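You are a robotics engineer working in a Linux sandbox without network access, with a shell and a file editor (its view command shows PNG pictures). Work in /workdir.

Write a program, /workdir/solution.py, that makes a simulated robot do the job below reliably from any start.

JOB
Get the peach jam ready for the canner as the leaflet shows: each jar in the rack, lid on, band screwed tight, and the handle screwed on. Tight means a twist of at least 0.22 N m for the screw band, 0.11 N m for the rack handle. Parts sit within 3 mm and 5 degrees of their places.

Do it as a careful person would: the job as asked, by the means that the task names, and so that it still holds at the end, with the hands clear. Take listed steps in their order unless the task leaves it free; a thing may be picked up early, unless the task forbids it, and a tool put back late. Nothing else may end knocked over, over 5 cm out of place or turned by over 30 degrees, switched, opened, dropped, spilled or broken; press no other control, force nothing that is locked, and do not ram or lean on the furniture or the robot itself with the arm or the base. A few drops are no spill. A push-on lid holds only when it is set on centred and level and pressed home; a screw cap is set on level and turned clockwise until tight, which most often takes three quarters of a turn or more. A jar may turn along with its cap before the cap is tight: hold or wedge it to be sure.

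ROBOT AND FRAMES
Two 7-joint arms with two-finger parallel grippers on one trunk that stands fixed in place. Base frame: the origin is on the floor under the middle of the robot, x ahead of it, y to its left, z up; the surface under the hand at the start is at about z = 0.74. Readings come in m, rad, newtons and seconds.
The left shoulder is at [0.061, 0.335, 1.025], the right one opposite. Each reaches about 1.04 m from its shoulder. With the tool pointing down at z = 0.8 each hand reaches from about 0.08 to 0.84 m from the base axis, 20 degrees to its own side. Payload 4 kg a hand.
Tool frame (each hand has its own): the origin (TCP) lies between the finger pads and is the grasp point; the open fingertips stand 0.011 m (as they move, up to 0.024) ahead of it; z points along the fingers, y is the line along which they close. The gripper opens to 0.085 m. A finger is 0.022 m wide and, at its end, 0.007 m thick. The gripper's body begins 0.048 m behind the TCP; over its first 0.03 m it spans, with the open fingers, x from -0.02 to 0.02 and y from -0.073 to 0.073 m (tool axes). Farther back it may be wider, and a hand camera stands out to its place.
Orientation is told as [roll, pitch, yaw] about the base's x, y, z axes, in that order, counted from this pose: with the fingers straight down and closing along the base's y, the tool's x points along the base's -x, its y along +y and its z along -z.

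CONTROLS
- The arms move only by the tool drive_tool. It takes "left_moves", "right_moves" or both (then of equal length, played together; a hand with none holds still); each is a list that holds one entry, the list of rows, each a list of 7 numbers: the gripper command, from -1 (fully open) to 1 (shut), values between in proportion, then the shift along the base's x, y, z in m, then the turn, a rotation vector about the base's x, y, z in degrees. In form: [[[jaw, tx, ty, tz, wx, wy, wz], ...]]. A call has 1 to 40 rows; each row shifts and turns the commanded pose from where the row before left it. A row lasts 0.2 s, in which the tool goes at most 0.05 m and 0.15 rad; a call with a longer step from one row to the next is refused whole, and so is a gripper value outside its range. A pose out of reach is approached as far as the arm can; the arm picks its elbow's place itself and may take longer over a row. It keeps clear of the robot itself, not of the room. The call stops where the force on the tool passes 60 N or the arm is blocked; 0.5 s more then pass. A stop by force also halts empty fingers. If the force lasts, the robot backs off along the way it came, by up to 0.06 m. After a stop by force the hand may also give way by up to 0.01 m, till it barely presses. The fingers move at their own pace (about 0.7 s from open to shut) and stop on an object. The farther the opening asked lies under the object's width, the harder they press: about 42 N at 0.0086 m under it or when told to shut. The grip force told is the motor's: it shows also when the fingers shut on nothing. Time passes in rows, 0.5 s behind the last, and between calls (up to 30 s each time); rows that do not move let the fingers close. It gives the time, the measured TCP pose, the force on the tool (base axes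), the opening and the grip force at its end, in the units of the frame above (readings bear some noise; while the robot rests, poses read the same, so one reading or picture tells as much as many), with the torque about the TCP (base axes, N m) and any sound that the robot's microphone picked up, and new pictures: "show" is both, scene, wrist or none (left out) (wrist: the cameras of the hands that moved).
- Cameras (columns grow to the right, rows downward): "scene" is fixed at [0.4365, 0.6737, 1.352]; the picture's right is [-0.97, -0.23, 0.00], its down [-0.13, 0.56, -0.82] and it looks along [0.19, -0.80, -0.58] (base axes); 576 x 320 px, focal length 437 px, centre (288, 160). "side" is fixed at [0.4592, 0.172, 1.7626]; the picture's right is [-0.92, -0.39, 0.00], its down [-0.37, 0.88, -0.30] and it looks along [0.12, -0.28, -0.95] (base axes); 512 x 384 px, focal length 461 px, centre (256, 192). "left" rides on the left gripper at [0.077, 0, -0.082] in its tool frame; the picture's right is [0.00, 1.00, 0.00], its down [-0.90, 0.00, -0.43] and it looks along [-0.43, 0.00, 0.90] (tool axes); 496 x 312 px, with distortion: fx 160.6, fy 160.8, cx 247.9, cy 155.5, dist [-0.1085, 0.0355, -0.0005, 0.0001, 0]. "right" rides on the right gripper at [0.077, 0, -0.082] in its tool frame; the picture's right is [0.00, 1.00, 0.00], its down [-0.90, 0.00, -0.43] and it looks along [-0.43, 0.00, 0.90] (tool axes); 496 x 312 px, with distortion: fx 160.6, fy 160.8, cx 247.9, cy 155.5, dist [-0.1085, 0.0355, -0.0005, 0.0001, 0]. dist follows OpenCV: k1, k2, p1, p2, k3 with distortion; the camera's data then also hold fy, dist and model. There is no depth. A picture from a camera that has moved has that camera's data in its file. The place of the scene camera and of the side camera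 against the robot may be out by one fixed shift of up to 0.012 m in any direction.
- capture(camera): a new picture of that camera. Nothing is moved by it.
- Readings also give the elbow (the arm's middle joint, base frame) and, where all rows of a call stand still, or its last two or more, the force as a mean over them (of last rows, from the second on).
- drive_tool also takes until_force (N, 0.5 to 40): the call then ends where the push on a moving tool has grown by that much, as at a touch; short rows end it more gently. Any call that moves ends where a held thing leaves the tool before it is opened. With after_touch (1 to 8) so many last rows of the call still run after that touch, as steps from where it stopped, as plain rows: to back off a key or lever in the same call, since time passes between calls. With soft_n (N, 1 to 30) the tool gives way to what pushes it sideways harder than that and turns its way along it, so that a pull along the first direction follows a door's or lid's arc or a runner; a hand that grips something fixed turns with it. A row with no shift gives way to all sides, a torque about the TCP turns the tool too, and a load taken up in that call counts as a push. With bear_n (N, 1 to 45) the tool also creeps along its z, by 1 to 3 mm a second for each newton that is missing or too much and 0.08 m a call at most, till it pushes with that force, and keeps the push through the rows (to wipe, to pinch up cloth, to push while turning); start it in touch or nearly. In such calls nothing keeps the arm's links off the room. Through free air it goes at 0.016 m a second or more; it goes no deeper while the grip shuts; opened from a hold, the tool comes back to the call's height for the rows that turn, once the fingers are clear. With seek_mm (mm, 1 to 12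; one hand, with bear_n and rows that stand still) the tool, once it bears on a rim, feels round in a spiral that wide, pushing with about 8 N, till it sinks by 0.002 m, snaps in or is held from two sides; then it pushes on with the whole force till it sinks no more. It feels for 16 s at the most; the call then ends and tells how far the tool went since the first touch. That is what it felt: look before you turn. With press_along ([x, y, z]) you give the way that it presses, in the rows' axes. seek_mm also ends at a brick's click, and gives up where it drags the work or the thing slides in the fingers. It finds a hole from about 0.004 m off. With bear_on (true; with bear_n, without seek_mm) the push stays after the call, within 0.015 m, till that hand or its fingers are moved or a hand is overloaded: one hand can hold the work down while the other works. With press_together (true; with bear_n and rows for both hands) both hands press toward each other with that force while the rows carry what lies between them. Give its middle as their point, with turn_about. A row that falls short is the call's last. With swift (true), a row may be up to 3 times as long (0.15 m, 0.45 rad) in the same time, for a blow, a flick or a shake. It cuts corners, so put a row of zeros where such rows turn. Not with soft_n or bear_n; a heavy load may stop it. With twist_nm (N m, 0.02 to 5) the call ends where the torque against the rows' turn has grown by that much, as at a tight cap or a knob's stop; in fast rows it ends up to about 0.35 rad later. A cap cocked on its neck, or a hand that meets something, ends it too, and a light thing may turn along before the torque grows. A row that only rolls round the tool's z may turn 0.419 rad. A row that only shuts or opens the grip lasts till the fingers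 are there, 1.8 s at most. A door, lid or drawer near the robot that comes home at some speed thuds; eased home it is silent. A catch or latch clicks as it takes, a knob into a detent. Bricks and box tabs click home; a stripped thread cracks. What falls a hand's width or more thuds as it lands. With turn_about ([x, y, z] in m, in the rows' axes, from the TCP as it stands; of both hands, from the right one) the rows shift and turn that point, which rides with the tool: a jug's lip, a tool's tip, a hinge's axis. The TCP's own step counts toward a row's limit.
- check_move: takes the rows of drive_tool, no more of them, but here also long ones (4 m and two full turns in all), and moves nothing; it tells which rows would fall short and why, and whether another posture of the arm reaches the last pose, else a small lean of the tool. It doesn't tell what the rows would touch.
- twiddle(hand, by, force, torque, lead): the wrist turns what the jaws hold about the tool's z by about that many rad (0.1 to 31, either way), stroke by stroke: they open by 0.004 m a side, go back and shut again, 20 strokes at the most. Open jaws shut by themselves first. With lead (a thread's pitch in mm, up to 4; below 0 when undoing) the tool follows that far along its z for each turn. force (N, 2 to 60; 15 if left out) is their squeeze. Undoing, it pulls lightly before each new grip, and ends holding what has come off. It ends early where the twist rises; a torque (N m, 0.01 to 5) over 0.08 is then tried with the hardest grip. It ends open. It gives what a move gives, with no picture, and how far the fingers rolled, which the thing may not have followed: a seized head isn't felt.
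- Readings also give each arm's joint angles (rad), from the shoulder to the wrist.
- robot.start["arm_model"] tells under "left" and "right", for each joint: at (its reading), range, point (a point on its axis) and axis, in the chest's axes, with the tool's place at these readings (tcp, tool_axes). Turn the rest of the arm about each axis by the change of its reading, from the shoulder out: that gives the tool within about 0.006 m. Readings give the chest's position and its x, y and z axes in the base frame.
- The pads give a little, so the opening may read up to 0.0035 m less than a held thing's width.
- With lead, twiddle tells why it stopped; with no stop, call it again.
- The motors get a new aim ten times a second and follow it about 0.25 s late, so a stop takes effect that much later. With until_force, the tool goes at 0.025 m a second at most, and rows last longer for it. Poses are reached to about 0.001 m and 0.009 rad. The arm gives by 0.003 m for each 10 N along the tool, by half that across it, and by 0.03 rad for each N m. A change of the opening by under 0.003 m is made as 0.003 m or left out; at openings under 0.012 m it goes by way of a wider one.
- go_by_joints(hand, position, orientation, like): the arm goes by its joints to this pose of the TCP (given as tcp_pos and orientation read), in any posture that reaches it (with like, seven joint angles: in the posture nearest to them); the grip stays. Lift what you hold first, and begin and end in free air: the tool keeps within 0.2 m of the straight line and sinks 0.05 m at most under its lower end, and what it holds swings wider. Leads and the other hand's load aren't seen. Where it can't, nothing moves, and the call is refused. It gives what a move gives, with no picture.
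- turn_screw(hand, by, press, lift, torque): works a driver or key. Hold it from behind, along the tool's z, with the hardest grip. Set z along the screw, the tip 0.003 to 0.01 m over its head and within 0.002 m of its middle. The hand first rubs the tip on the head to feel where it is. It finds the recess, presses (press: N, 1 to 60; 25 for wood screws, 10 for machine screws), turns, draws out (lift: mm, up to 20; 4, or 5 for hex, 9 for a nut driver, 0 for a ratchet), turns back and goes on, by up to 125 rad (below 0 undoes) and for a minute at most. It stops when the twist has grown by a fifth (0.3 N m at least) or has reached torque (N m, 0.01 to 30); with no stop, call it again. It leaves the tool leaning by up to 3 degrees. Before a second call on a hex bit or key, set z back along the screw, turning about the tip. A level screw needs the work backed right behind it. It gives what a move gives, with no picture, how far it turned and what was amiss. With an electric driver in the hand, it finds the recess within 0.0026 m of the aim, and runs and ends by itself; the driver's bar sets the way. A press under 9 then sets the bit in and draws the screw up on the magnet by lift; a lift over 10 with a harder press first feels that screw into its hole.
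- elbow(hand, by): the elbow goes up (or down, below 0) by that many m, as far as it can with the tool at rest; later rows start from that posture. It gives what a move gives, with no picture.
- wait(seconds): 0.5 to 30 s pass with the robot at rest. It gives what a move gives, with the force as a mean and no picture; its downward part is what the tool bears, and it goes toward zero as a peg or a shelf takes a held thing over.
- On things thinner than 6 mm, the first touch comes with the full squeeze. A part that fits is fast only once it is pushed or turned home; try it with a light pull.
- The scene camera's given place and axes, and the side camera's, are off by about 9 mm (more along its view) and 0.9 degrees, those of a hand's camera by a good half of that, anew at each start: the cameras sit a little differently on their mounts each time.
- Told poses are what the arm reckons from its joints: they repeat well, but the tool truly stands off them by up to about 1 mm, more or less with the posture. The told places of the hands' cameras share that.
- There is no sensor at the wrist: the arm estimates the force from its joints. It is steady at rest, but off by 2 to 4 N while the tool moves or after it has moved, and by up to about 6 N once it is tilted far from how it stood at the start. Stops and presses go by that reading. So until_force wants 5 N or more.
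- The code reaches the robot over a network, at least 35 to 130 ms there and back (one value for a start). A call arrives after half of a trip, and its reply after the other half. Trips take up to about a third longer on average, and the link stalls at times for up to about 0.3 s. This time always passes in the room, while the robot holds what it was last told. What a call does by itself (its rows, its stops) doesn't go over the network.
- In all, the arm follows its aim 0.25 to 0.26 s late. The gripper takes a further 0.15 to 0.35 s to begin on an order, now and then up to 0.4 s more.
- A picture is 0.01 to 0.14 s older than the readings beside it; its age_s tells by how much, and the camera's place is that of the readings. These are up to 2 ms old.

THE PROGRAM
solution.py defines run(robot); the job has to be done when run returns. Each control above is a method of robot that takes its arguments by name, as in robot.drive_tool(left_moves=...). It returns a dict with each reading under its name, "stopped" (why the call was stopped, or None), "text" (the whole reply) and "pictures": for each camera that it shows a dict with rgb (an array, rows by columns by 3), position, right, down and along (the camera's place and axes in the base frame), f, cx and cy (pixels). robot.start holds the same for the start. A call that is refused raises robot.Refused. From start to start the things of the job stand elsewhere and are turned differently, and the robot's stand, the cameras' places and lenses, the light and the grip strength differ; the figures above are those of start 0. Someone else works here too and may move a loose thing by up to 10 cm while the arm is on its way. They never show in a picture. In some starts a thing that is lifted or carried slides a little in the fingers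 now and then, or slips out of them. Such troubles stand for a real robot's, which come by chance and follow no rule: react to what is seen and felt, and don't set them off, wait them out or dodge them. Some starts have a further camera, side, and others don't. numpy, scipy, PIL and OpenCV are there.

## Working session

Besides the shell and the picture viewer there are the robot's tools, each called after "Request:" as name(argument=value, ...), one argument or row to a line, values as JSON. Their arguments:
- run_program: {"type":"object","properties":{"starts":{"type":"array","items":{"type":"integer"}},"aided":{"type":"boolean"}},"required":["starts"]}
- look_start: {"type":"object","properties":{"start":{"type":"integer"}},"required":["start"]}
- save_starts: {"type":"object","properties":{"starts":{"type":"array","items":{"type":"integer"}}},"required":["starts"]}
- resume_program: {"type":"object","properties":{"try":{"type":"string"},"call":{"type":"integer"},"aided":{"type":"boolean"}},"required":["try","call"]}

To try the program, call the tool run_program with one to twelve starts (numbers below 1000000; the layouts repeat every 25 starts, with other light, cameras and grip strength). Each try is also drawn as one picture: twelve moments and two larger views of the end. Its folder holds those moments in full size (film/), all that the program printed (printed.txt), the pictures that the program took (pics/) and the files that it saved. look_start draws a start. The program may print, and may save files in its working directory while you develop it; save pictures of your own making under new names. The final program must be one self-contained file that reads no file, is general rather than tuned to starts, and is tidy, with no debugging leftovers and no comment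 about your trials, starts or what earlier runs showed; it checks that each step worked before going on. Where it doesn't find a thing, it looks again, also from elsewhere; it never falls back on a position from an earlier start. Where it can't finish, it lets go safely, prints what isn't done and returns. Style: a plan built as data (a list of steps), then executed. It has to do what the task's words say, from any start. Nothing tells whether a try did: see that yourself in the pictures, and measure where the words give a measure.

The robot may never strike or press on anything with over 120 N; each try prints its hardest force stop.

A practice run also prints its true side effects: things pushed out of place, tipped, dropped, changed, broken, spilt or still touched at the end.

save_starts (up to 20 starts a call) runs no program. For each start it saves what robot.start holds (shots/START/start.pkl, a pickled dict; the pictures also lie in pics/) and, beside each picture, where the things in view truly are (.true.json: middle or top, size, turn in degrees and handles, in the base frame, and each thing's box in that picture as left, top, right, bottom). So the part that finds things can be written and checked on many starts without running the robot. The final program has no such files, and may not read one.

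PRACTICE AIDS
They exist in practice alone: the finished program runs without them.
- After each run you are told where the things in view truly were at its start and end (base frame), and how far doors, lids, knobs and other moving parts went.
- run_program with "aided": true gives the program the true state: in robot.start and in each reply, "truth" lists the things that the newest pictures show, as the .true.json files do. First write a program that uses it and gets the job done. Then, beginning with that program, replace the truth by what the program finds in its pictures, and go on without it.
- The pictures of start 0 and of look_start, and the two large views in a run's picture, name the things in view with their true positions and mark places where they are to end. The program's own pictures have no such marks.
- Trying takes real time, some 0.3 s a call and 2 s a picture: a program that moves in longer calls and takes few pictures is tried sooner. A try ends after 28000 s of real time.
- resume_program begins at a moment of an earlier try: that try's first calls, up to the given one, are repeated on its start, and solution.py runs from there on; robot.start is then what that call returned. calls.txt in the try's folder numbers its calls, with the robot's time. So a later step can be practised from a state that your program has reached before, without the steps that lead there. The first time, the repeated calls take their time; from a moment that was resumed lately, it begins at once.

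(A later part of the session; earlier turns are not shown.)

Request:
run_program(
  starts=[220,221,222,223,224,225,226,227,228,229],
)

```text
start 220: the program ran to its end; ended at 1237 s after 667 calls; force stops 0; side effects: none; picture: runs/051_start220/film.png
truly, at the start (base frame, m): small canning rack middle [0.694, 0.035, 0.757], turned -89.0 degrees; little peach jam jar middle [0.7, 0.295, 0.775], turned -90.0 degrees; flat canning lid middle [0.587, -0.172, 0.763], turned -90.0 degrees; little peach jam jar middle [0.7, 0.205, 0.775], turned -90.0 degrees; flat canning lid middle [0.587, -0.25, 0.763], turned -90.0 degrees; little peach jam jar middle [0.61, 0.295, 0.775], turned -90.0 degrees; flat canning lid middle [0.665, -0.172, 0.763], turned -90.0 degrees; little peach jam jar middle [0.61, 0.205, 0.775], turned -90.0 degrees; flat canning lid middle [0.665, -0.25, 0.763], turned -90.0 degrees; screw band middle [0.618, -0.433, 0.747], turned 147.0 degrees; screw band middle [0.665, -0.328, 0.755], turned -90.0 degrees; screw band middle [0.743, -0.172, 0.755], turned -90.0 degrees; screw band middle [0.83, -0.262, 0.747], turned 103.0 degrees; rack handle middle [0.673, -0.113, 0.758], turned -169.0 degrees; lid drying board middle [0.665, -0.25, 0.753], turned -90.0 degrees; blue enamel jar tray middle [0.655, 0.25, 0.745], turned -90.0 degrees
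truly, at the end (base frame, m): small canning rack middle [0.664, 0.034, 0.757], turned -94.0 degrees; little peach jam jar middle [0.71, 0.073, 0.78], turned 110.0 degrees; flat canning lid middle [0.704, -0.01, 0.811], turned 143.0 degrees; little peach jam jar middle [0.704, -0.01, 0.78], turned 145.0 degrees; flat canning lid middle [0.709, 0.072, 0.811], turned 140.0 degrees; little peach jam jar middle [0.626, 0.079, 0.78], turned 172.0 degrees; flat canning lid middle [0.621, -0.005, 0.811], turned 148.0 degrees; little peach jam jar middle [0.62, -0.004, 0.78], turned 148.0 degrees; flat canning lid middle [0.626, 0.079, 0.811], turned 121.0 degrees; screw band middle [0.71, 0.073, 0.807], turned -158.0 degrees; screw band middle [0.704, -0.01, 0.807], turned -41.0 degrees; screw band middle [0.626, 0.079, 0.807], turned -33.0 degrees; screw band middle [0.62, -0.004, 0.807], turned 157.0 degrees; rack handle middle [0.664, 0.034, 0.818], turned 167.0 degrees; blue enamel jar tray middle [0.655, 0.25, 0.745], turned -90.0 degrees; lid drying board middle [0.665, -0.25, 0.753], turned -90.0 degrees
Trouble in 'set the far right band on its jar': the band is not between the fingers.
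The jars are ready for the canner.

start 221: the program ran to its end; ended at 1157 s after 648 calls; force stops 0; side effects: none; picture: runs/051_start221/film.png
truly, at the start (base frame, m): small canning rack middle [0.595, 0.015, 0.757], turned -90.0 degrees; little peach jam jar middle [0.6, 0.295, 0.775], turned -90.0 degrees; flat canning lid middle [0.487, -0.172, 0.763], turned -90.0 degrees; little peach jam jar middle [0.6, 0.205, 0.775], turned -90.0 degrees; flat canning lid middle [0.487, -0.25, 0.763], turned -90.0 degrees; little peach jam jar middle [0.51, 0.295, 0.775], turned -90.0 degrees; flat canning lid middle [0.565, -0.172, 0.763], turned -90.0 degrees; little peach jam jar middle [0.51, 0.205, 0.775], turned -90.0 degrees; flat canning lid middle [0.565, -0.25, 0.763], turned -90.0 degrees; screw band middle [0.441, -0.431, 0.747], turned -124.0 degrees; screw band middle [0.721, -0.351, 0.747], turned 162.0 degrees; screw band middle [0.643, -0.172, 0.755], turned -90.0 degrees; screw band middle [0.643, -0.25, 0.755], turned -90.0 degrees; rack handle middle [0.713, -0.115, 0.753], turned 19.0 degrees; lid drying board middle [0.565, -0.25, 0.753], turned -90.0 degrees; blue enamel jar tray middle [0.555, 0.25, 0.745], turned -90.0 degrees
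truly, at the end (base frame, m): small canning rack middle [0.598, 0.017, 0.757], turned -91.0 degrees; little peach jam jar middle [0.642, 0.058, 0.78], turned -177.0 degrees; flat canning lid middle [0.642, 0.058, 0.811], turned 81.0 degrees; little peach jam jar middle [0.639, -0.025, 0.78], turned 159.0 degrees; flat canning lid middle [0.639, -0.025, 0.811], turned 158.0 degrees; little peach jam jar middle [0.558, 0.058, 0.78], turned 150.0 degrees; flat canning lid middle [0.555, -0.025, 0.811], turned 153.0 degrees; little peach jam jar middle [0.555, -0.025, 0.78], turned 154.0 degrees; flat canning lid middle [0.558, 0.058, 0.811], turned 152.0 degrees; screw band middle [0.642, 0.058, 0.807], turned -67.0 degrees; screw band middle [0.555, -0.025, 0.807], turned -139.0 degrees; screw band middle [0.639, -0.025, 0.807], turned -25.0 degrees; screw band middle [0.558, 0.058, 0.807], turned -5.0 degrees; rack handle middle [0.598, 0.017, 0.818], turned 122.0 degrees; blue enamel jar tray middle [0.555, 0.25, 0.745], turned -90.0 degrees; lid drying board middle [0.565, -0.25, 0.753], turned -90.0 degrees
The jars are ready for the canner.

start 222: the program ran to its end; ended at 1294 s after 665 calls; force stops 0; side effects: none; picture: runs/051_start222/film.png
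truly, at the start (base frame, m): small canning rack middle [0.709, 0.119, 0.757], turned -91.0 degrees; little peach jam jar middle [0.683, 0.395, 0.775], turned -84.0 degrees; flat canning lid middle [0.591, -0.085, 0.763], turned -87.0 degrees; little peach jam jar middle [0.692, 0.305, 0.775], turned -84.0 degrees; flat canning lid middle [0.595, -0.163, 0.763], turned -87.0 degrees; little peach jam jar middle [0.593, 0.386, 0.775], turned -84.0 degrees; flat canning lid middle [0.669, -0.081, 0.763], turned -87.0 degrees; little peach jam jar middle [0.602, 0.296, 0.775], turned -84.0 degrees; flat canning lid middle [0.673, -0.159, 0.763], turned -87.0 degrees; screw band middle [0.493, -0.205, 0.747], turned -51.0 degrees; screw band middle [0.677, -0.237, 0.755], turned -87.0 degrees; screw band middle [0.747, -0.078, 0.755], turned -87.0 degrees; screw band middle [0.751, -0.155, 0.755], turned -87.0 degrees; rack handle middle [0.745, -0.009, 0.754], turned 98.0 degrees; lid drying board middle [0.673, -0.159, 0.753], turned -87.0 degrees; blue enamel jar tray middle [0.643, 0.346, 0.745], turned -84.0 degrees
truly, at the end (base frame, m): small canning rack middle [0.673, 0.118, 0.757], turned -99.0 degrees; little peach jam jar middle [0.722, 0.154, 0.78], turned 148.0 degrees; flat canning lid middle [0.721, 0.154, 0.811], turned 144.0 degrees; little peach jam jar middle [0.709, 0.07, 0.78], turned 81.0 degrees; flat canning lid middle [0.709, 0.07, 0.811], turned 151.0 degrees; little peach jam jar middle [0.639, 0.166, 0.78], turned 150.0 degrees; flat canning lid middle [0.639, 0.165, 0.811], turned 146.0 degrees; little peach jam jar middle [0.626, 0.083, 0.78], turned 144.0 degrees; flat canning lid middle [0.626, 0.082, 0.811], turned 151.0 degrees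; screw band middle [0.722, 0.154, 0.807], turned 1.0 degrees; screw band middle [0.709, 0.07, 0.807], turned -32.0 degrees; screw band middle [0.639, 0.166, 0.807], turned -41.0 degrees; screw band middle [0.626, 0.083, 0.807], turned -34.0 degrees; rack handle middle [0.673, 0.118, 0.818], turned 123.0 degrees; blue enamel jar tray middle [0.643, 0.346, 0.745], turned -84.0 degrees; lid drying board middle [0.673, -0.159, 0.753], turned -87.0 degrees
Trouble in 'set the far left band on its jar': the band is not between the fingers.
The jars are ready for the canner.

start 223: the program ran to its end; ended at 1110 s after 610 calls; force stops 0; side effects: none; picture: runs/051_start223/film.png
truly, at the start (base frame, m): small canning rack middle [0.67, 0.061, 0.757], turned -81.0 degrees; little peach jam jar middle [0.65, 0.345, 0.775], turned -90.0 degrees; flat canning lid middle [0.537, -0.122, 0.763], turned -90.0 degrees; little peach jam jar middle [0.65, 0.255, 0.775], turned -90.0 degrees; flat canning lid middle [0.537, -0.2, 0.763], turned -90.0 degrees; little peach jam jar middle [0.56, 0.345, 0.775], turned -90.0 degrees; flat canning lid middle [0.615, -0.122, 0.763], turned -90.0 degrees; little peach jam jar middle [0.56, 0.255, 0.775], turned -90.0 degrees; flat canning lid middle [0.615, -0.2, 0.763], turned -90.0 degrees; screw band middle [0.547, -0.374, 0.747], turned 138.0 degrees; screw band middle [0.615, -0.278, 0.755], turned -90.0 degrees; screw band middle [0.697, -0.109, 0.755], turned -104.0 degrees; screw band middle [0.693, -0.2, 0.755], turned -90.0 degrees; rack handle middle [0.759, -0.293, 0.757], turned -51.0 degrees; lid drying board middle [0.615, -0.2, 0.753], turned -90.0 degrees; blue enamel jar tray middle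 [0.605, 0.3, 0.745], turned -90.0 degrees
truly, at the end (base frame, m): small canning rack middle [0.638, 0.062, 0.757], turned -83.0 degrees; little peach jam jar middle [0.676, 0.109, 0.78], turned 151.0 degrees; flat canning lid middle [0.675, 0.108, 0.811], turned 151.0 degrees; little peach jam jar middle [0.684, 0.026, 0.78], turned 81.0 degrees; flat canning lid middle [0.684, 0.025, 0.811], turned 149.0 degrees; little peach jam jar middle [0.592, 0.099, 0.78], turned 151.0 degrees; flat canning lid middle [0.592, 0.099, 0.811], turned 140.0 degrees; little peach jam jar middle [0.6, 0.015, 0.78], turned 143.0 degrees; flat canning lid middle [0.601, 0.015, 0.811], turned 156.0 degrees; screw band middle [0.676, 0.109, 0.807], turned -164.0 degrees; screw band middle [0.684, 0.026, 0.807], turned -55.0 degrees; screw band middle [0.6, 0.015, 0.807], turned -44.0 degrees; screw band middle [0.592, 0.099, 0.807], turned -44.0 degrees; rack handle middle [0.638, 0.062, 0.818], turned 124.0 degrees; blue enamel jar tray middle [0.605, 0.3, 0.745], turned -90.0 degrees; lid middle [0.6, 0.76, 1.01], turned 90.0 degrees
The jars are ready for the canner.

start 224: the program ran to its end; ended at 1244 s after 673 calls; force stops 0; side effects: none; picture: runs/051_start224/film.png
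truly, at the start (base frame, m): small canning rack middle [0.716, 0.076, 0.757], turned -78.0 degrees; little peach jam jar middle [0.657, 0.348, 0.775], turned -91.0 degrees; flat canning lid middle [0.597, -0.118, 0.763], turned -91.0 degrees; little peach jam jar middle [0.655, 0.258, 0.775], turned -91.0 degrees; flat canning lid middle [0.595, -0.196, 0.763], turned -91.0 degrees; little peach jam jar middle [0.566, 0.351, 0.775], turned -91.0 degrees; flat canning lid middle [0.675, -0.119, 0.763], turned -91.0 degrees; little peach jam jar middle [0.564, 0.26, 0.775], turned -91.0 degrees; flat canning lid middle [0.673, -0.197, 0.763], turned -91.0 degrees; screw band middle [0.594, -0.381, 0.747], turned -143.0 degrees; screw band middle [0.672, -0.275, 0.755], turned -91.0 degrees; screw band middle [0.753, -0.12, 0.755], turned -91.0 degrees; screw band middle [0.851, -0.206, 0.747], turned -180.0 degrees; rack handle middle [0.826, -0.287, 0.753], turned 155.0 degrees; lid drying board middle [0.673, -0.197, 0.753], turned -91.0 degrees; blue enamel jar tray middle [0.611, 0.304, 0.745], turned -91.0 degrees
truly, at the end (base frame, m): small canning rack middle [0.692, 0.076, 0.757], turned -84.0 degrees; little peach jam jar middle [0.73, 0.122, 0.78], turned 121.0 degrees; flat canning lid middle [0.739, 0.039, 0.811], turned 148.0 degrees; little peach jam jar middle [0.739, 0.039, 0.78], turned 142.0 degrees; flat canning lid middle [0.73, 0.121, 0.811], turned 145.0 degrees; little peach jam jar middle [0.647, 0.113, 0.78], turned 164.0 degrees; flat canning lid middle [0.656, 0.03, 0.811], turned 71.0 degrees; little peach jam jar middle [0.656, 0.03, 0.78], turned 144.0 degrees; flat canning lid middle [0.646, 0.113, 0.811], turned 143.0 degrees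; screw band middle [0.73, 0.122, 0.807], turned -40.0 degrees; screw band middle [0.739, 0.039, 0.807], turned -71.0 degrees; screw band middle [0.647, 0.113, 0.807], turned -40.0 degrees; screw band middle [0.656, 0.03, 0.807], turned -128.0 degrees; rack handle middle [0.692, 0.076, 0.818], turned 167.0 degrees; blue enamel jar tray middle [0.611, 0.304, 0.745], turned -91.0 degrees; water bottle middle [0.65, 0.76, 0.906], turned 90.0 degrees
The jars are ready for the canner.

start 225: the program ran to its end; ended at 1178 s after 644 calls; force stops 0; side effects: none; picture: runs/051_start225/film.png
truly, at the start (base frame, m): small canning rack middle [0.716, -0.019, 0.757], turned -89.0 degrees; little peach jam jar middle [0.691, 0.24, 0.775], turned -90.0 degrees; flat canning lid middle [0.609, -0.21, 0.763], turned -96.0 degrees; little peach jam jar middle [0.69, 0.149, 0.775], turned -90.0 degrees; flat canning lid middle [0.601, -0.287, 0.763], turned -96.0 degrees; little peach jam jar middle [0.6, 0.24, 0.775], turned -90.0 degrees; flat canning lid middle [0.686, -0.218, 0.763], turned -96.0 degrees; little peach jam jar middle [0.6, 0.149, 0.775], turned -90.0 degrees; flat canning lid middle [0.678, -0.295, 0.763], turned -96.0 degrees; screw band middle [0.503, -0.353, 0.747], turned -112.0 degrees; screw band middle [0.681, -0.378, 0.755], turned -138.0 degrees; screw band middle [0.764, -0.226, 0.755], turned -96.0 degrees; screw band middle [0.756, -0.304, 0.755], turned -96.0 degrees; rack handle middle [0.874, -0.391, 0.753], turned 172.0 degrees; lid drying board middle [0.678, -0.296, 0.753], turned -96.0 degrees; blue enamel jar tray middle [0.645, 0.195, 0.745], turned -90.0 degrees
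truly, at the end (base frame, m): small canning rack middle [0.684, -0.021, 0.757], turned -119.0 degrees; little peach jam jar middle [0.741, -0.004, 0.78], turned 93.0 degrees; flat canning lid middle [0.701, -0.077, 0.811], turned 117.0 degrees; little peach jam jar middle [0.701, -0.077, 0.78], turned 122.0 degrees; flat canning lid middle [0.742, -0.004, 0.811], turned 126.0 degrees; little peach jam jar middle [0.667, 0.036, 0.78], turned 110.0 degrees; flat canning lid middle [0.628, -0.038, 0.811], turned 114.0 degrees; little peach jam jar middle [0.628, -0.038, 0.78], turned -169.0 degrees; flat canning lid middle [0.667, 0.036, 0.811], turned 106.0 degrees; screw band middle [0.741, -0.004, 0.807], turned -82.0 degrees; screw band middle [0.701, -0.077, 0.807], turned -120.0 degrees; screw band middle [0.628, -0.038, 0.807], turned -70.0 degrees; screw band middle [0.667, 0.036, 0.807], turned -70.0 degrees; rack handle middle [0.684, -0.021, 0.818], turned -80.0 degrees; lid middle [0.65, 0.66, 1.01], turned 90.0 degrees; water bottle middle [0.65, 0.66, 0.906], turned 90.0 degrees
The jars are ready for the canner.

start 226: the program ran to its end; ended at 1122 s after 593 calls; force stops 0; side effects: none; picture: runs/051_start226/film.png
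truly, at the start (base frame, m): small canning rack middle [0.648, 0.008, 0.757], turned -176.0 degrees; little peach jam jar middle [0.642, 0.29, 0.775], turned -93.0 degrees; flat canning lid middle [0.537, -0.172, 0.763], turned -90.0 degrees; little peach jam jar middle [0.637, 0.2, 0.775], turned -93.0 degrees; flat canning lid middle [0.537, -0.25, 0.763], turned -90.0 degrees; little peach jam jar middle [0.552, 0.296, 0.775], turned -93.0 degrees; flat canning lid middle [0.615, -0.172, 0.763], turned -90.0 degrees; little peach jam jar middle [0.546, 0.205, 0.775], turned -93.0 degrees; flat canning lid middle [0.615, -0.25, 0.763], turned -90.0 degrees; screw band middle [0.529, -0.432, 0.747], turned -13.0 degrees; screw band middle [0.615, -0.328, 0.755], turned -90.0 degrees; screw band middle [0.693, -0.172, 0.755], turned -90.0 degrees; screw band middle [0.693, -0.25, 0.755], turned -90.0 degrees; rack handle middle [0.693, -0.328, 0.805], turned -90.0 degrees; lid drying board middle [0.615, -0.25, 0.753], turned -90.0 degrees; blue enamel jar tray middle [0.594, 0.248, 0.745], turned -93.0 degrees
truly, at the end (base frame, m): small canning rack middle [0.635, 0.009, 0.757], turned 176.0 degrees; little peach jam jar middle [0.681, 0.047, 0.78], turned 144.0 degrees; flat canning lid middle [0.673, -0.036, 0.811], turned 92.0 degrees; little peach jam jar middle [0.674, -0.036, 0.78], turned 140.0 degrees; flat canning lid middle [0.681, 0.047, 0.811], turned 147.0 degrees; little peach jam jar middle [0.597, 0.054, 0.78], turned 147.0 degrees; flat canning lid middle [0.591, -0.03, 0.811], turned 144.0 degrees; little peach jam jar middle [0.591, -0.029, 0.78], turned 140.0 degrees; flat canning lid middle [0.597, 0.054, 0.811], turned 150.0 degrees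; screw band middle [0.681, 0.047, 0.807], turned 149.0 degrees; screw band middle [0.674, -0.036, 0.807], turned -1.0 degrees; screw band middle [0.597, 0.054, 0.807], turned -33.0 degrees; screw band middle [0.591, -0.029, 0.807], turned -22.0 degrees; rack handle middle [0.635, 0.009, 0.818], turned -113.0 degrees; water bottle middle [0.6, 0.71, 0.906], turned 90.0 degrees; pill dish middle [0.32, 0.73, 0.81], turned 0.0 degrees
The jars are ready for the canner.

start 227: the program ran to its end; ended at 1193 s after 650 calls; force stops 0; side effects: none; picture: runs/051_start227/film.png
truly, at the start (base frame, m): small canning rack middle [0.723, 0.071, 0.757], turned -91.0 degrees; little peach jam jar middle [0.69, 0.345, 0.775], turned -91.0 degrees; flat canning lid middle [0.587, -0.122, 0.763], turned -90.0 degrees; little peach jam jar middle [0.688, 0.254, 0.775], turned -91.0 degrees; flat canning lid middle [0.587, -0.2, 0.763], turned -90.0 degrees; little peach jam jar middle [0.6, 0.347, 0.775], turned -91.0 degrees; flat canning lid middle [0.665, -0.122, 0.763], turned -90.0 degrees; little peach jam jar middle [0.598, 0.256, 0.775], turned -91.0 degrees; flat canning lid middle [0.665, -0.2, 0.763], turned -90.0 degrees; screw band middle [0.511, -0.31, 0.747], turned -128.0 degrees; screw band middle [0.665, -0.278, 0.755], turned -90.0 degrees; screw band middle [0.743, -0.122, 0.755], turned -90.0 degrees; screw band middle [0.743, -0.2, 0.755], turned -90.0 degrees; rack handle middle [0.811, -0.276, 0.758], turned -103.0 degrees; lid drying board middle [0.665, -0.2, 0.753], turned -90.0 degrees; blue enamel jar tray middle [0.644, 0.301, 0.745], turned -91.0 degrees
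truly, at the end (base frame, m): small canning rack middle [0.694, 0.069, 0.757], turned -97.0 degrees; little peach jam jar middle [0.741, 0.106, 0.78], turned 73.0 degrees; flat canning lid middle [0.742, 0.105, 0.811], turned 145.0 degrees; little peach jam jar middle [0.731, 0.021, 0.78], turned 138.0 degrees; flat canning lid middle [0.73, 0.021, 0.811], turned 138.0 degrees; little peach jam jar middle [0.659, 0.116, 0.78], turned 132.0 degrees; flat canning lid middle [0.647, 0.032, 0.811], turned 84.0 degrees; little peach jam jar middle [0.648, 0.033, 0.78], turned 144.0 degrees; flat canning lid middle [0.659, 0.116, 0.811], turned 143.0 degrees; screw band middle [0.741, 0.106, 0.807], turned -48.0 degrees; screw band middle [0.731, 0.021, 0.807], turned -62.0 degrees; screw band middle [0.659, 0.116, 0.807], turned -43.0 degrees; screw band middle [0.648, 0.033, 0.807], turned -79.0 degrees; rack handle middle [0.694, 0.069, 0.818], turned 109.0 degrees; blue enamel jar tray middle [0.644, 0.301, 0.745], turned -91.0 degrees; lid middle [0.65, 0.76, 1.01], turned 90.0 degrees
The jars are ready for the canner.

start 228: the program ran to its end; ended at 1199 s after 651 calls; force stops 0; side effects: none; picture: runs/051_start228/film.png
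truly, at the start (base frame, m): small canning rack middle [0.593, 0.116, 0.757], turned -97.0 degrees; little peach jam jar middle [0.6, 0.395, 0.775], turned -90.0 degrees; flat canning lid middle [0.487, -0.072, 0.763], turned -90.0 degrees; little peach jam jar middle [0.6, 0.305, 0.775], turned -90.0 degrees; flat canning lid middle [0.487, -0.15, 0.763], turned -90.0 degrees; little peach jam jar middle [0.51, 0.395, 0.775], turned -90.0 degrees; flat canning lid middle [0.565, -0.072, 0.763], turned -90.0 degrees; little peach jam jar middle [0.51, 0.305, 0.775], turned -90.0 degrees; flat canning lid middle [0.565, -0.15, 0.763], turned -90.0 degrees; screw band middle [0.397, -0.208, 0.747], turned 10.0 degrees; screw band middle [0.581, -0.242, 0.755], turned -101.0 degrees; screw band middle [0.643, -0.072, 0.755], turned -90.0 degrees; screw band middle [0.643, -0.15, 0.755], turned -90.0 degrees; rack handle middle [0.723, -0.236, 0.753], turned -30.0 degrees; lid drying board middle [0.565, -0.15, 0.753], turned -90.0 degrees; blue enamel jar tray middle [0.555, 0.35, 0.745], turned -90.0 degrees
truly, at the end (base frame, m): small canning rack middle [0.595, 0.118, 0.757], turned -101.0 degrees; little peach jam jar middle [0.645, 0.152, 0.78], turned -179.0 degrees; flat canning lid middle [0.645, 0.152, 0.811], turned 152.0 degrees; little peach jam jar middle [0.629, 0.069, 0.78], turned 150.0 degrees; flat canning lid middle [0.629, 0.069, 0.811], turned 69.0 degrees; little peach jam jar middle [0.563, 0.167, 0.78], turned 158.0 degrees; flat canning lid middle [0.546, 0.084, 0.811], turned 157.0 degrees; little peach jam jar middle [0.547, 0.085, 0.78], turned 157.0 degrees; flat canning lid middle [0.562, 0.167, 0.811], turned -174.0 degrees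; screw band middle [0.645, 0.152, 0.807], turned 108.0 degrees; screw band middle [0.629, 0.069, 0.807], turned -108.0 degrees; screw band middle [0.547, 0.085, 0.807], turned -28.0 degrees; screw band middle [0.563, 0.167, 0.807], turned -19.0 degrees; rack handle middle [0.595, 0.118, 0.818], turned 168.0 degrees; blue enamel jar tray middle [0.555, 0.35, 0.745], turned -90.0 degrees; small yellow t-shirt middle [0.812, 0.541, 0.774], its own corners (two of the hem, then the upper outer ends) [[0.812, 0.472, 0.742], [0.812, 0.529, 0.741], [0.906, 0.57, 0.741], [0.73, 0.482, 0.745]], the middle of its top edge [0.817, 0.632, 0.741], 21% lying open
Trouble in 'set the far right band on its jar': the band is not between the fingers.
The jars are ready for the canner.

start 229: the program ran to its end; ended at 1218 s after 643 calls; force stops 0; side effects: none; picture: runs/051_start229/film.png
truly, at the start (base frame, m): small canning rack middle [0.668, 0.027, 0.757], turned -83.0 degrees; little peach jam jar middle [0.65, 0.295, 0.775], turned -90.0 degrees; flat canning lid middle [0.537, -0.172, 0.763], turned -90.0 degrees; little peach jam jar middle [0.65, 0.205, 0.775], turned -90.0 degrees; flat canning lid middle [0.537, -0.25, 0.763], turned -90.0 degrees; little peach jam jar middle [0.56, 0.295, 0.775], turned -90.0 degrees; flat canning lid middle [0.615, -0.172, 0.763], turned -90.0 degrees; little peach jam jar middle [0.56, 0.205, 0.775], turned -90.0 degrees; flat canning lid middle [0.615, -0.25, 0.763], turned -90.0 degrees; screw band middle [0.537, -0.328, 0.755], turned -90.0 degrees; screw band middle [0.783, -0.364, 0.747], turned 112.0 degrees; screw band middle [0.693, -0.172, 0.755], turned -90.0 degrees; screw band middle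 [0.693, -0.25, 0.755], turned -90.0 degrees; rack handle middle [0.758, -0.278, 0.758], turned 19.0 degrees; blue enamel jar tray middle [0.605, 0.25, 0.745], turned -90.0 degrees; lid drying board middle [0.615, -0.25, 0.753], turned -90.0 degrees
truly, at the end (base frame, m): small canning rack middle [0.592, 0.029, 0.757], turned -87.0 degrees; little peach jam jar middle [0.633, 0.074, 0.78], turned 149.0 degrees; flat canning lid middle [0.637, -0.011, 0.811], turned 147.0 degrees; little peach jam jar middle [0.637, -0.01, 0.78], turned 149.0 degrees; flat canning lid middle [0.632, 0.074, 0.811], turned 81.0 degrees; little peach jam jar middle [0.549, 0.069, 0.78], turned 131.0 degrees; flat canning lid middle [0.552, -0.016, 0.811], turned 146.0 degrees; little peach jam jar middle [0.553, -0.016, 0.78], turned 145.0 degrees; flat canning lid middle [0.549, 0.069, 0.811], turned 153.0 degrees; screw band middle [0.633, 0.074, 0.807], turned -37.0 degrees; screw band middle [0.553, -0.016, 0.807], turned 162.0 degrees; screw band middle [0.549, 0.069, 0.807], turned -31.0 degrees; screw band middle [0.637, -0.01, 0.807], turned -37.0 degrees; rack handle middle [0.592, 0.029, 0.818], turned 126.0 degrees; water bottle middle [0.6, 0.71, 0.906], turned 90.0 degrees; blue enamel jar tray middle [0.605, 0.25, 0.745], turned -90.0 degrees
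Trouble in 'check the left hand's camera': the views of the rack do not agree.
Trouble in 'set the near right jar in the rack': the jar has slipped from the left hand.
The jars are ready for the canner.
```

```bash
cd /workdir; ls runs/051_start220 | head; ls runs/051_start220/pics | wc -l; grep -l "not between" runs/0{39,45,51}*/printed.txt; head -c 1500 runs/051_start220/calls.txt; echo; cat dev/resume.py | head -60; cat src/32_parts.py | sed -n 60,250p
```

```text
calls.txt
film
film.png
pics
printed.txt
solution.py
264
runs/051_start220/printed.txt
runs/051_start222/printed.txt
runs/051_start228/printed.txt
1 1.3 s drive_tool
2 7.7 s go_by_joints
3 8.9 s drive_tool
4 9.6 s drive_tool
5 15.9 s go_by_joints
6 17.1 s drive_tool
7 20.5 s drive_tool
8 20.6 s capture
9 23.5 s drive_tool
10 23.6 s capture
11 26.2 s drive_tool
12 26.3 s capture
13 28.7 s drive_tool
14 28.8 s capture
15 32.4 s drive_tool
16 32.5 s capture
17 35.1 s drive_tool
18 35.2 s capture
19 42.5 s drive_tool
20 47.1 s drive_tool
21 47.2 s capture
22 49.8 s drive_tool
23 49.9 s capture
24 52.1 s drive_tool
25 52.2 s capture
26 55.8 s drive_tool
27 55.9 s capture
28 58.3 s drive_tool
29 58.4 s capture
30 66.2 s drive_tool
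31 66.3 s capture
32 68.2 s drive_tool
33 68.3 s capture
34 71.0 s drive_tool
35 73.3 s drive_tool
36 73.4 s capture
37 75.3 s drive_tool
38 75.4 s capture
39 80.2 s drive_tool
40 82.8 s drive_tool
41 82.9 s capture
42 94.6 s drive_tool
43 99.5 s drive_tool
44 99.6 s capture
45 101.2 s drive_tool
46 102.7 s drive_tool
47 103.5 s drive_tool
48 105.3 s drive_tool
49 106.7 s drive_tool
50 108.3 s drive_tool
51 109.5 s drive_tool
52 110.5 s drive_tool
53 112.2 s drive_tool
54 112.4 s capture
55 114.8 s drive_tool
56 114.9 s capture
57 117.1 s drive_tool
58 118.2 s drive_tool
59 121.2 s drive_tool
60 121.3 s capture
61 122.5 s drive_tool
62 123.5 s drive_tool
63 125.8 s drive_tool
64 125.9 s capture
65 128.3 s drive_tool
66 129.1 s drive_tool
67 129.9 s drive_tool
68 130.7 s drive_tool
69 130.8 s capture
70 132.4 s drive_tool
71 133.2 s drive_tool
72 134.0 s drive_tool
73 137.3 s drive_tool
74 138.5 s dr
"""resume.py RUN STEP [STOP_AT] : appends the saved state to solution.py and prints the call to resume at"""
import sys, pickle, base64
run, number = sys.argv[1], int(sys.argv[2])
with open(f'/workdir/runs/{run}/states.pkl','rb') as f:
    while True:
        s=pickle.load(f)
        if s[1]==number: break
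open('/workdir/solution.py','a').write('\nRESUME = %r\nSTOP_AT = %s\n'%(base64.b64encode(pickle.dumps(s)), sys.argv[3] if len(sys.argv)>3 else None))
print('call',s[0])
GOOD_FIT = 0.45
FAINT_FIT = 0.3


def rims_shown(view, part):
    distance, from_above = np.linalg.norm(part.foot - view.place), apart(part.foot, view.place) < 0.04
    if part.kind is JAR and distance < 0.18 and not from_above:
        return RIMS[JAR] + (JAM_BOTTOM,)
    if part.kind is LID and distance < 0.15 and from_above:
        return RIMS[LID] + (LID_DISH,)
    return RIMS[part.kind]


def rim_outline(view, part, rims, swell=0.0):
    """Points on these circles of a part, and the tangents there."""
    away = unit(np.cross(part.axis, np.cross(part.foot - view.place, part.axis)))
    points, tangents = [], []
    for radius, height, arc in rims:
        angles = np.radians(np.arange(2.5 - arc / 2, arc / 2, 5.0))[:, None]
        out = np.cos(angles) * away + np.sin(angles) * np.cross(part.axis, away)
        points.append(part.along(height) + (radius + swell) * out)
        tangents.append(np.cross(part.axis, out))
    return np.vstack(points), np.vstack(tangents)


def rim_peaks(view, kind, foot, reach, least):
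    """Upright parts that may stand within reach of a foot and level with it, each with its support."""
    middle = foot + UP * RIMS[kind][0][1]
    pixel = min(np.linalg.norm(middle - view.place) / view.lens[0], 0.0018)
    plan = Plan(view, middle, reach + 0.032, max(0.5 * pixel, reach / 250.0))
    out = spokes(UP, 180)
    score = plan.support(plan.grain(0.8 * pixel), np.vstack([radius * out for radius, _, _ in RIMS[kind]]),
                         np.vstack([out for _ in RIMS[kind]]))
    return [(Part(kind, at_height(place, foot[2])), support)
            for place, support in plan.peaks(score, least, 0.004) if apart(place, foot) < reach]


def fit_upright(view, part):
    """An upright part of known height, fitted to the edges near it; and how well it fits."""
    def moved(x):
        return Part(part.kind, part.foot + [x[0], x[1], 0.0], part.axis)

    rims, leeway = rims_shown(view, part), np.array([0.005, 0.005, 0.0001])
    x, fit = snap([view], lambda _, x: rim_outline(view, moved(x), rims, x[2]), leeway, (1.5, 1.2))
    return moved(x), fit


def nudged(part, pivot, shift, turn):
    """The part after a shift, and a turn about the point at this height on its axis."""
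    axis = Rotation.from_rotvec(turn, degrees=True).apply(part.axis)
    return Part(part.kind, part.along(pivot) + shift - axis * pivot, axis)


def fit_free(views, part, shifts, turns):
    """A part that may have slid or tipped, fitted to the edges near it; and how well it fits.

    The shifts and turns are the ways in which it may be off, each as long as is to be expected.
    """
    def moved(x):
        return nudged(part, part.kind.height, x[:len(shifts)] @ shifts, x[len(shifts):] @ turns)

    x, fit = snap(views, lambda view, x: rim_outline(view, moved(x), rims_shown(view, part)),
                  np.ones(len(shifts) + len(turns)), (2.0, 1.5, 1.2))
    return moved(x), fit


def looks_like(view, part):
    """Whether the part is in clear view, with the colours of its kind inside, on and round its rim."""
    radius, height, _ = RIMS[part.kind][0]
    tones = []
    for shares, least in (((0.2, 0.45, 0.7), 0.95), ((1.1, 1.2), 0.7), ((1.55, 1.7), 0.4)):
        circles = np.array([part.along(height) + radius * share * spokes(UP, 32) for share in shares])
        colours, clear = view.sample(circles)
        if clear.mean() < least:
            return False
        tones.append((np.median(warmth(colours[clear])), np.median(colours[clear])))
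    (inner_warmth, inner_light), (rim_warmth, rim_light), (outer_warmth, outer_light) = tones
    jam = inner_warmth > 0.85 and inner_light > 30.0
    bare = inner_warmth < 0.3 and outer_warmth > inner_warmth + 0.12
    return {JAR: jam,
            LID: bare and inner_light > 0.65 * outer_light,
            HANDLE: bare and inner_light < 0.75 * outer_light,
            BAND: not jam and not bare and (rim_warmth > 0.5 or rim_light > 1.2 * inner_light)}[part.kind]


def see_upright(view, scene, around, reach):
    """The loose parts that stand within reach of a place, each with how plainly it shows."""
    sightings = []
    for kind, level in ((JAR, TRAY_FLOOR), (LID, PEG_TOP - 0.006), (BAND, TRAY_FLOOR), (HANDLE, TRAY_FLOOR)):
        height = RIMS[kind][0][1]
        if view.place[2] < level + height + 0.06:
            continue
        for part, support in rim_peaks(view, kind, at_height(around, level), reach, 0.5)[:16]:
            rest = scene.rest_for(kind, part.foot)
            part.foot = at_height(view.onto(part.along(height), rest + height), rest)
            if scene.is_open_table(part.foot) and angle_between(view.place - part.top, UP) < 55.0:
                part, fit = fit_upright(view, part)
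                if support + fit > 1.15 and looks_like(view, part):
                    sightings.append((part, (support + fit) / 2))
    return sightings


def take_stock(sightings, scene, least):
    """Fill the scene with the most credible of the sightings, as far as parts are missing there."""
    def credit(part, plainness):
        agreeing = sum(other.kind is part.kind and np.linalg.norm(other.top - part.top) < 0.008
                       for other, _ in sightings if other is not part)
        return plainness + 0.1 * min(agreeing, 2) - 0.12 * scene.is_unusual(part)

    scene.strays = []
    scene.loose = [part for part in scene.loose if apart(part.foot, scene.rack.centre) < Rack.RADIUS]
    for part, plainness in sorted(sightings, key=lambda sighting: -credit(*sighting)):
        if credit(part, plainness) > least and scene.missing(part.kind) > 0 and not scene.loose_near(part):
            scene.loose.append(part)


def warmth_on(view, part, radii, share=50):
    """The warmth that this share (in per cent) of some circles on a part's top stays under."""
    height = RIMS[part.kind][0][1]
    colours, clear = view.sample(np.array([part.along(height) + radius * spokes(UP, 32) for radius in radii]))
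    return float(np.percentile(warmth(colours[clear]), share)) if clear.any() else np.nan


def is_there(view, part, fit):
    """Whether a part that fits so well is really there: it needs its jam, its bare face or its golden ring too."""
    face = warmth_on(view, part, (0.004, 0.01, 0.015))
    if part.kind is LID:
        return fit > FAINT_FIT and face < 0.37
    if part.kind is BAND:
        over_jam = face > 0.6 and part.foot[2] > RING_TOP
        return fit > GOOD_FIT and not over_jam and warmth_on(view, part, (0.023, 0.0245), share=80) > 0.42
    return fit > GOOD_FIT and (part.kind is HANDLE or face > 0.6)


def measure(view, part, within=0.004):
    """A part that should be about here, as the picture shows it; or None."""
    guesses = [part] + [guess for guess, _ in rim_peaks(view, part.kind, part.foot, within, 0.3)]
    seen, fit = max((fit_upright(view, guess) for guess in guesses),
                    key=lambda entry: entry[1] - 20.0 * apart(entry[0].foot, part.foot))
    return seen if is_there(view, seen, fit) and apart(seen.foot, part.foot) < within else None


def gold_share(view, band):
    """The share of a band's ring that shows golden; jam is redder, and a lid is paler."""
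    ring = np.array([band.along(BAND.height) + radius * spokes(band.axis, 32) for radius in (0.023, 0.0245)])
    colours, clear = view.sample(ring)
    golden = (warmth(colours) > 0.42) & (colours[..., 1] > 0.66 * colours[..., 0])
    return (golden & clear).sum() / max(clear.sum(), 1)


def see_cocked_band(views, lid):
    """A band that hangs askew on the jar with this lid, if the views show that better than a level one; or None."""
    def guess(direction, lean):
        axis = Rotation.from_rotvec(lean * heading(direction + 90.0), degrees=True).apply(UP)
        middle = at_height(lid.foot + COCKED_SHIFT * lean * heading(direction), BAND.seat + BAND.height / 2)
        return Part(BAND, middle - axis * BAND.height / 2, axis)

    def judged(band):
        for _ in range(2):
            seen, fits = zip(*(fit_upright(view, band) for view in views))
            band = Part(BAND, np.mean([part.foot for part in seen], axis=0), band.axis)
        scatter = max(apart(part.foot, band.foot) for part in seen)
        golden = all(gold_share(view, band) > 0.45 for view in views)
        return np.mean(fits) - 50.0 * scatter if golden else 0.0, band

    level = [Part(BAND, at_height(lid.foot, BAND.seat + rise)) for rise in (-0.007, 0.0, 0.006)]
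    cocked = [guess(direction, lean) for direction, lean in product(range(0, 360, 20), (20.0, 32.0))]
    merit, band = max(map(judged, level + cocked), key=lambda entry: entry[0])
    return band if merit > GOOD_FIT and band.lean else None


def measure_freely(view, part, leeway):
    """A part between the fingers that may be higher or lower than thought, or tipped, or aside by about leeway."""
    def merit(seen, fit):
        shift = (seen.top - part.top) / [leeway, leeway, 0.008]
        return fit + 0.06 * (seen is steady) - 0.05 * np.linalg.norm(shift)

    steady, steady_fit = fit_upright(view, part)
    if merit(steady, steady_fit) > 0.85:
        return steady
    hinge, guesses = view.pose.axes[:, 1], [steady]
    for rise in (0.0, -0.004, 0.004, -0.008, 0.008, -0.012):
        guesses += [guess for guess, _ in rim_peaks(view, part.kind, part.foot + UP * rise, 0.015, 0.3)
                    if abs((guess.foot - part.foot) @ hinge) < 0.003][:2]
    shifts = np.array([0.005 * np.cross(hinge, UP), 0.001 * hinge, 0.005 * UP])
    fits = [(steady, steady_fit)] + [fit_free([view], guess, shifts, 4.0 * hinge[None]) for guess in guesses]
    return max((entry for entry in fits if entry[1] > GOOD_FIT), key=lambda entry: merit(*entry), default=[None])[0]


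# ---------------------------------------------------------------------------
# Seeing the handle
```

View /workdir/runs/051_start225/film.png

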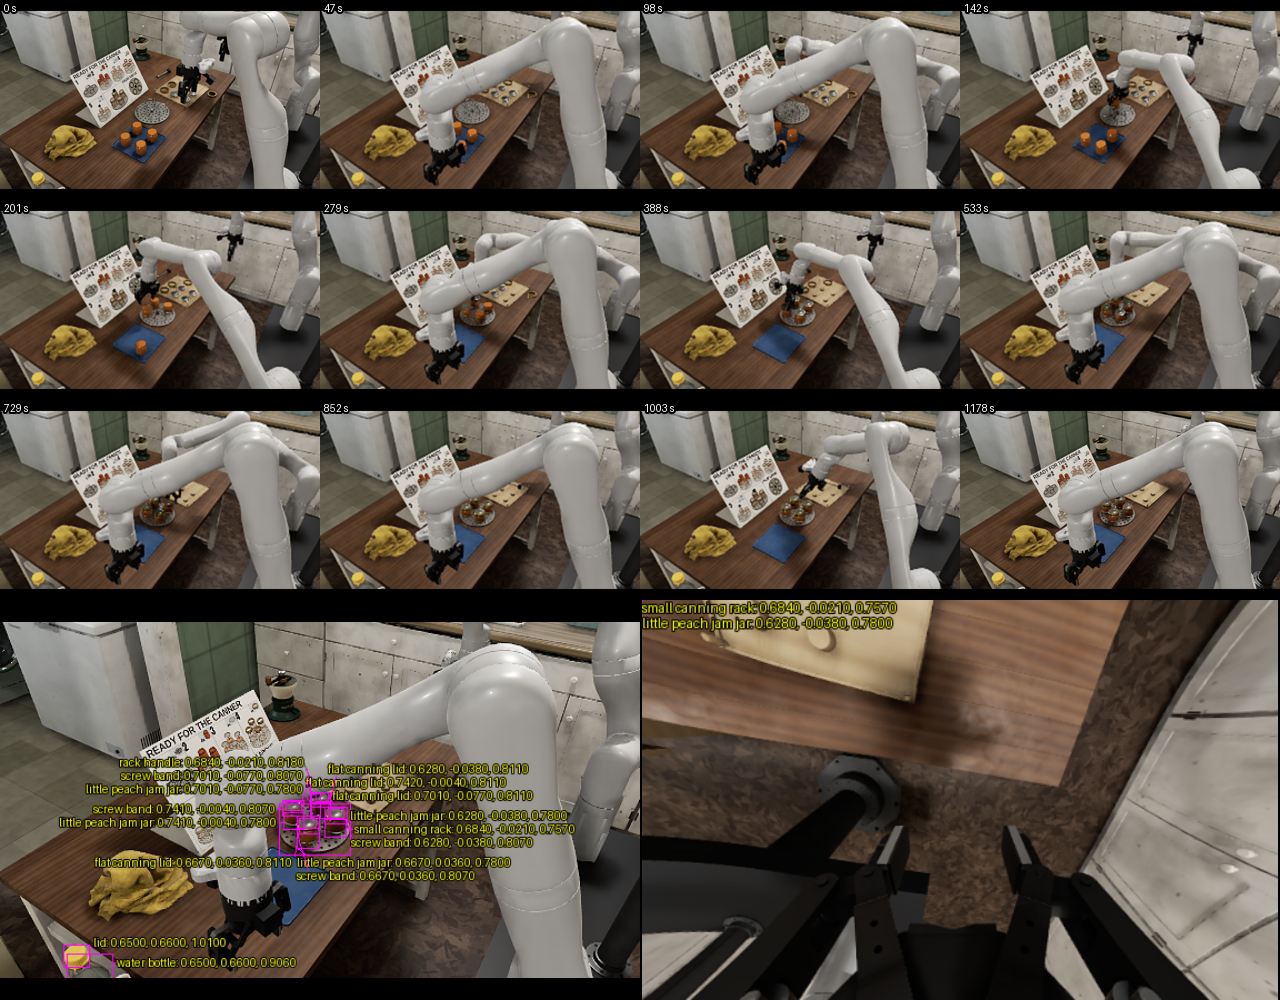

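```bash
cd /workdir && for s in 220 221 222 223 224 225 226 227 228 229; do echo $s $(grep -c twiddle runs/051_start$s/calls.txt) $(grep -B1 twiddle runs/051_start$s/calls.txt | awk '{printf "%s ", $2}'); done; ls runs/051_start225/pics | tail -24; cat runs/051_start225/pics/$(ls runs/051_start225/pics | grep json | tail -1) | head -c 900; echo; cat dev/data.py | head -60; tail -30 runs/051_start225/calls.txt | tr '\n' ';'
```

```text
220 3 1129.0 1164.4 1210.5 1228.4
221 3 1049.3 1084.4 1130.4 1148.0
222 3 1178.8 1214.9 1260.3 1286.9
223 3 1003.2 1038.6 1084.3 1102.0
224 3 1128.3 1163.8 1209.5 1236.0
225 3 1060.2 1095.6 1141.3 1170.5
226 3 1005.2 1041.1 1086.8 1114.7
227 3 1077.2 1112.3 1157.5 1185.2
228 3 1091.7 1127.3 1173.0 1190.8
229 3 1111.3 1146.8 1192.9 1210.0
505_right.json
505_right.png
507_right.json
507_right.png
532_right.json
532_right.png
535_right.json
535_right.png
548_right.json
548_right.png
550_right.json
550_right.png
575_right.json
575_right.png
606_left.json
606_left.png
634_left.json
634_left.png
659_left.json
659_left.png
662_right.json
662_right.png
686_right.json
686_right.png
{"position": [0.6625, -0.0204, 1.0126], "right": [0.0026, -1.0, 0.0002], "down": [-1.0, -0.0026, 0.0021], "along": [-0.0021, -0.0002, -1.0], "f": 160.6, "cx": 247.9, "cy": 155.5, "fy": 160.8, "dist": [-0.1085, 0.0355, -0.0005, 0.0001, 0], "model": "radial", "age_s": 0.092}
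import pickle, glob, numpy as np, cv2, os
np.set_printoptions(precision=4, suppress=True, linewidth=200)
def load(run):
    out=[]
    with open(glob.glob(f'/workdir/runs/{run}*/views.pkl')[0],'rb') as f:
        while True:
            try: d=pickle.load(f)
            except EOFError: break
            d['run']=run; d['i']=len(out); out.append(d)
    return out
def pic(d): return {**d['pic'],'rgb':cv2.imdecode(d['pic']['rgb'],1)}
def save(name,ims,cols=3):
    h=max(i.shape[0] for i in ims);w=max(i.shape[1] for i in ims)
    rows=(len(ims)+cols-1)//cols
    M=np.zeros((rows*h,cols*w,3),np.uint8)
    for k,i in enumerate(ims):
        if i.ndim==2: i=np.dstack([i]*3)
        M[(k//cols)*h:(k//cols)*h+i.shape[0],(k%cols)*w:(k%cols)*w+i.shape[1]]=np.clip(i,0,255)
    cv2.imwrite('/workdir/v/'+name+'.png',M[...,::-1])
RUNS=['022_start10','023_start1/','023_start2/','023_start7','023_start13','023_start20','023_start22']
RUNS=[r.rstrip('/') for r in RUNS]
def load(run):
    out=[]
    with open(f'/workdir/runs/{run}/views.pkl','rb') as f:
        while True:
            try: d=pickle.load(f)
            except EOFError: break
            d['run']=run; d['i']=len(out); out.append(d)
    return out
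615 1019.2 s drive_tool;616 1026.3 s drive_tool;617 1027.7 s drive_tool;618 1028.4 s drive_tool;619 1029.3 s drive_tool;620 1032.2 s drive_tool;621 1034.0 s drive_tool;622 1034.8 s drive_tool;623 1035.5 s drive_tool;624 1036.3 s drive_tool;625 1037.1 s drive_tool;626 1038.8 s drive_tool;627 1040.6 s drive_tool;628 1042.2 s drive_tool;629 1043.2 s drive_tool;630 1048.7 s drive_tool;631 1053.5 s drive_tool;632 1053.6 s capture;633 1055.8 s drive_tool;634 1056.7 s drive_tool;635 1057.5 s drive_tool;636 1058.2 s drive_tool;637 1060.2 s drive_tool;638 1095.6 s twiddle;639 1141.3 s twiddle;640 1170.5 s twiddle;641 1171.9 s drive_tool;642 1172.7 s drive_tool;643 1173.9 s drive_tool;644 1177.9 s drive_tool;
```

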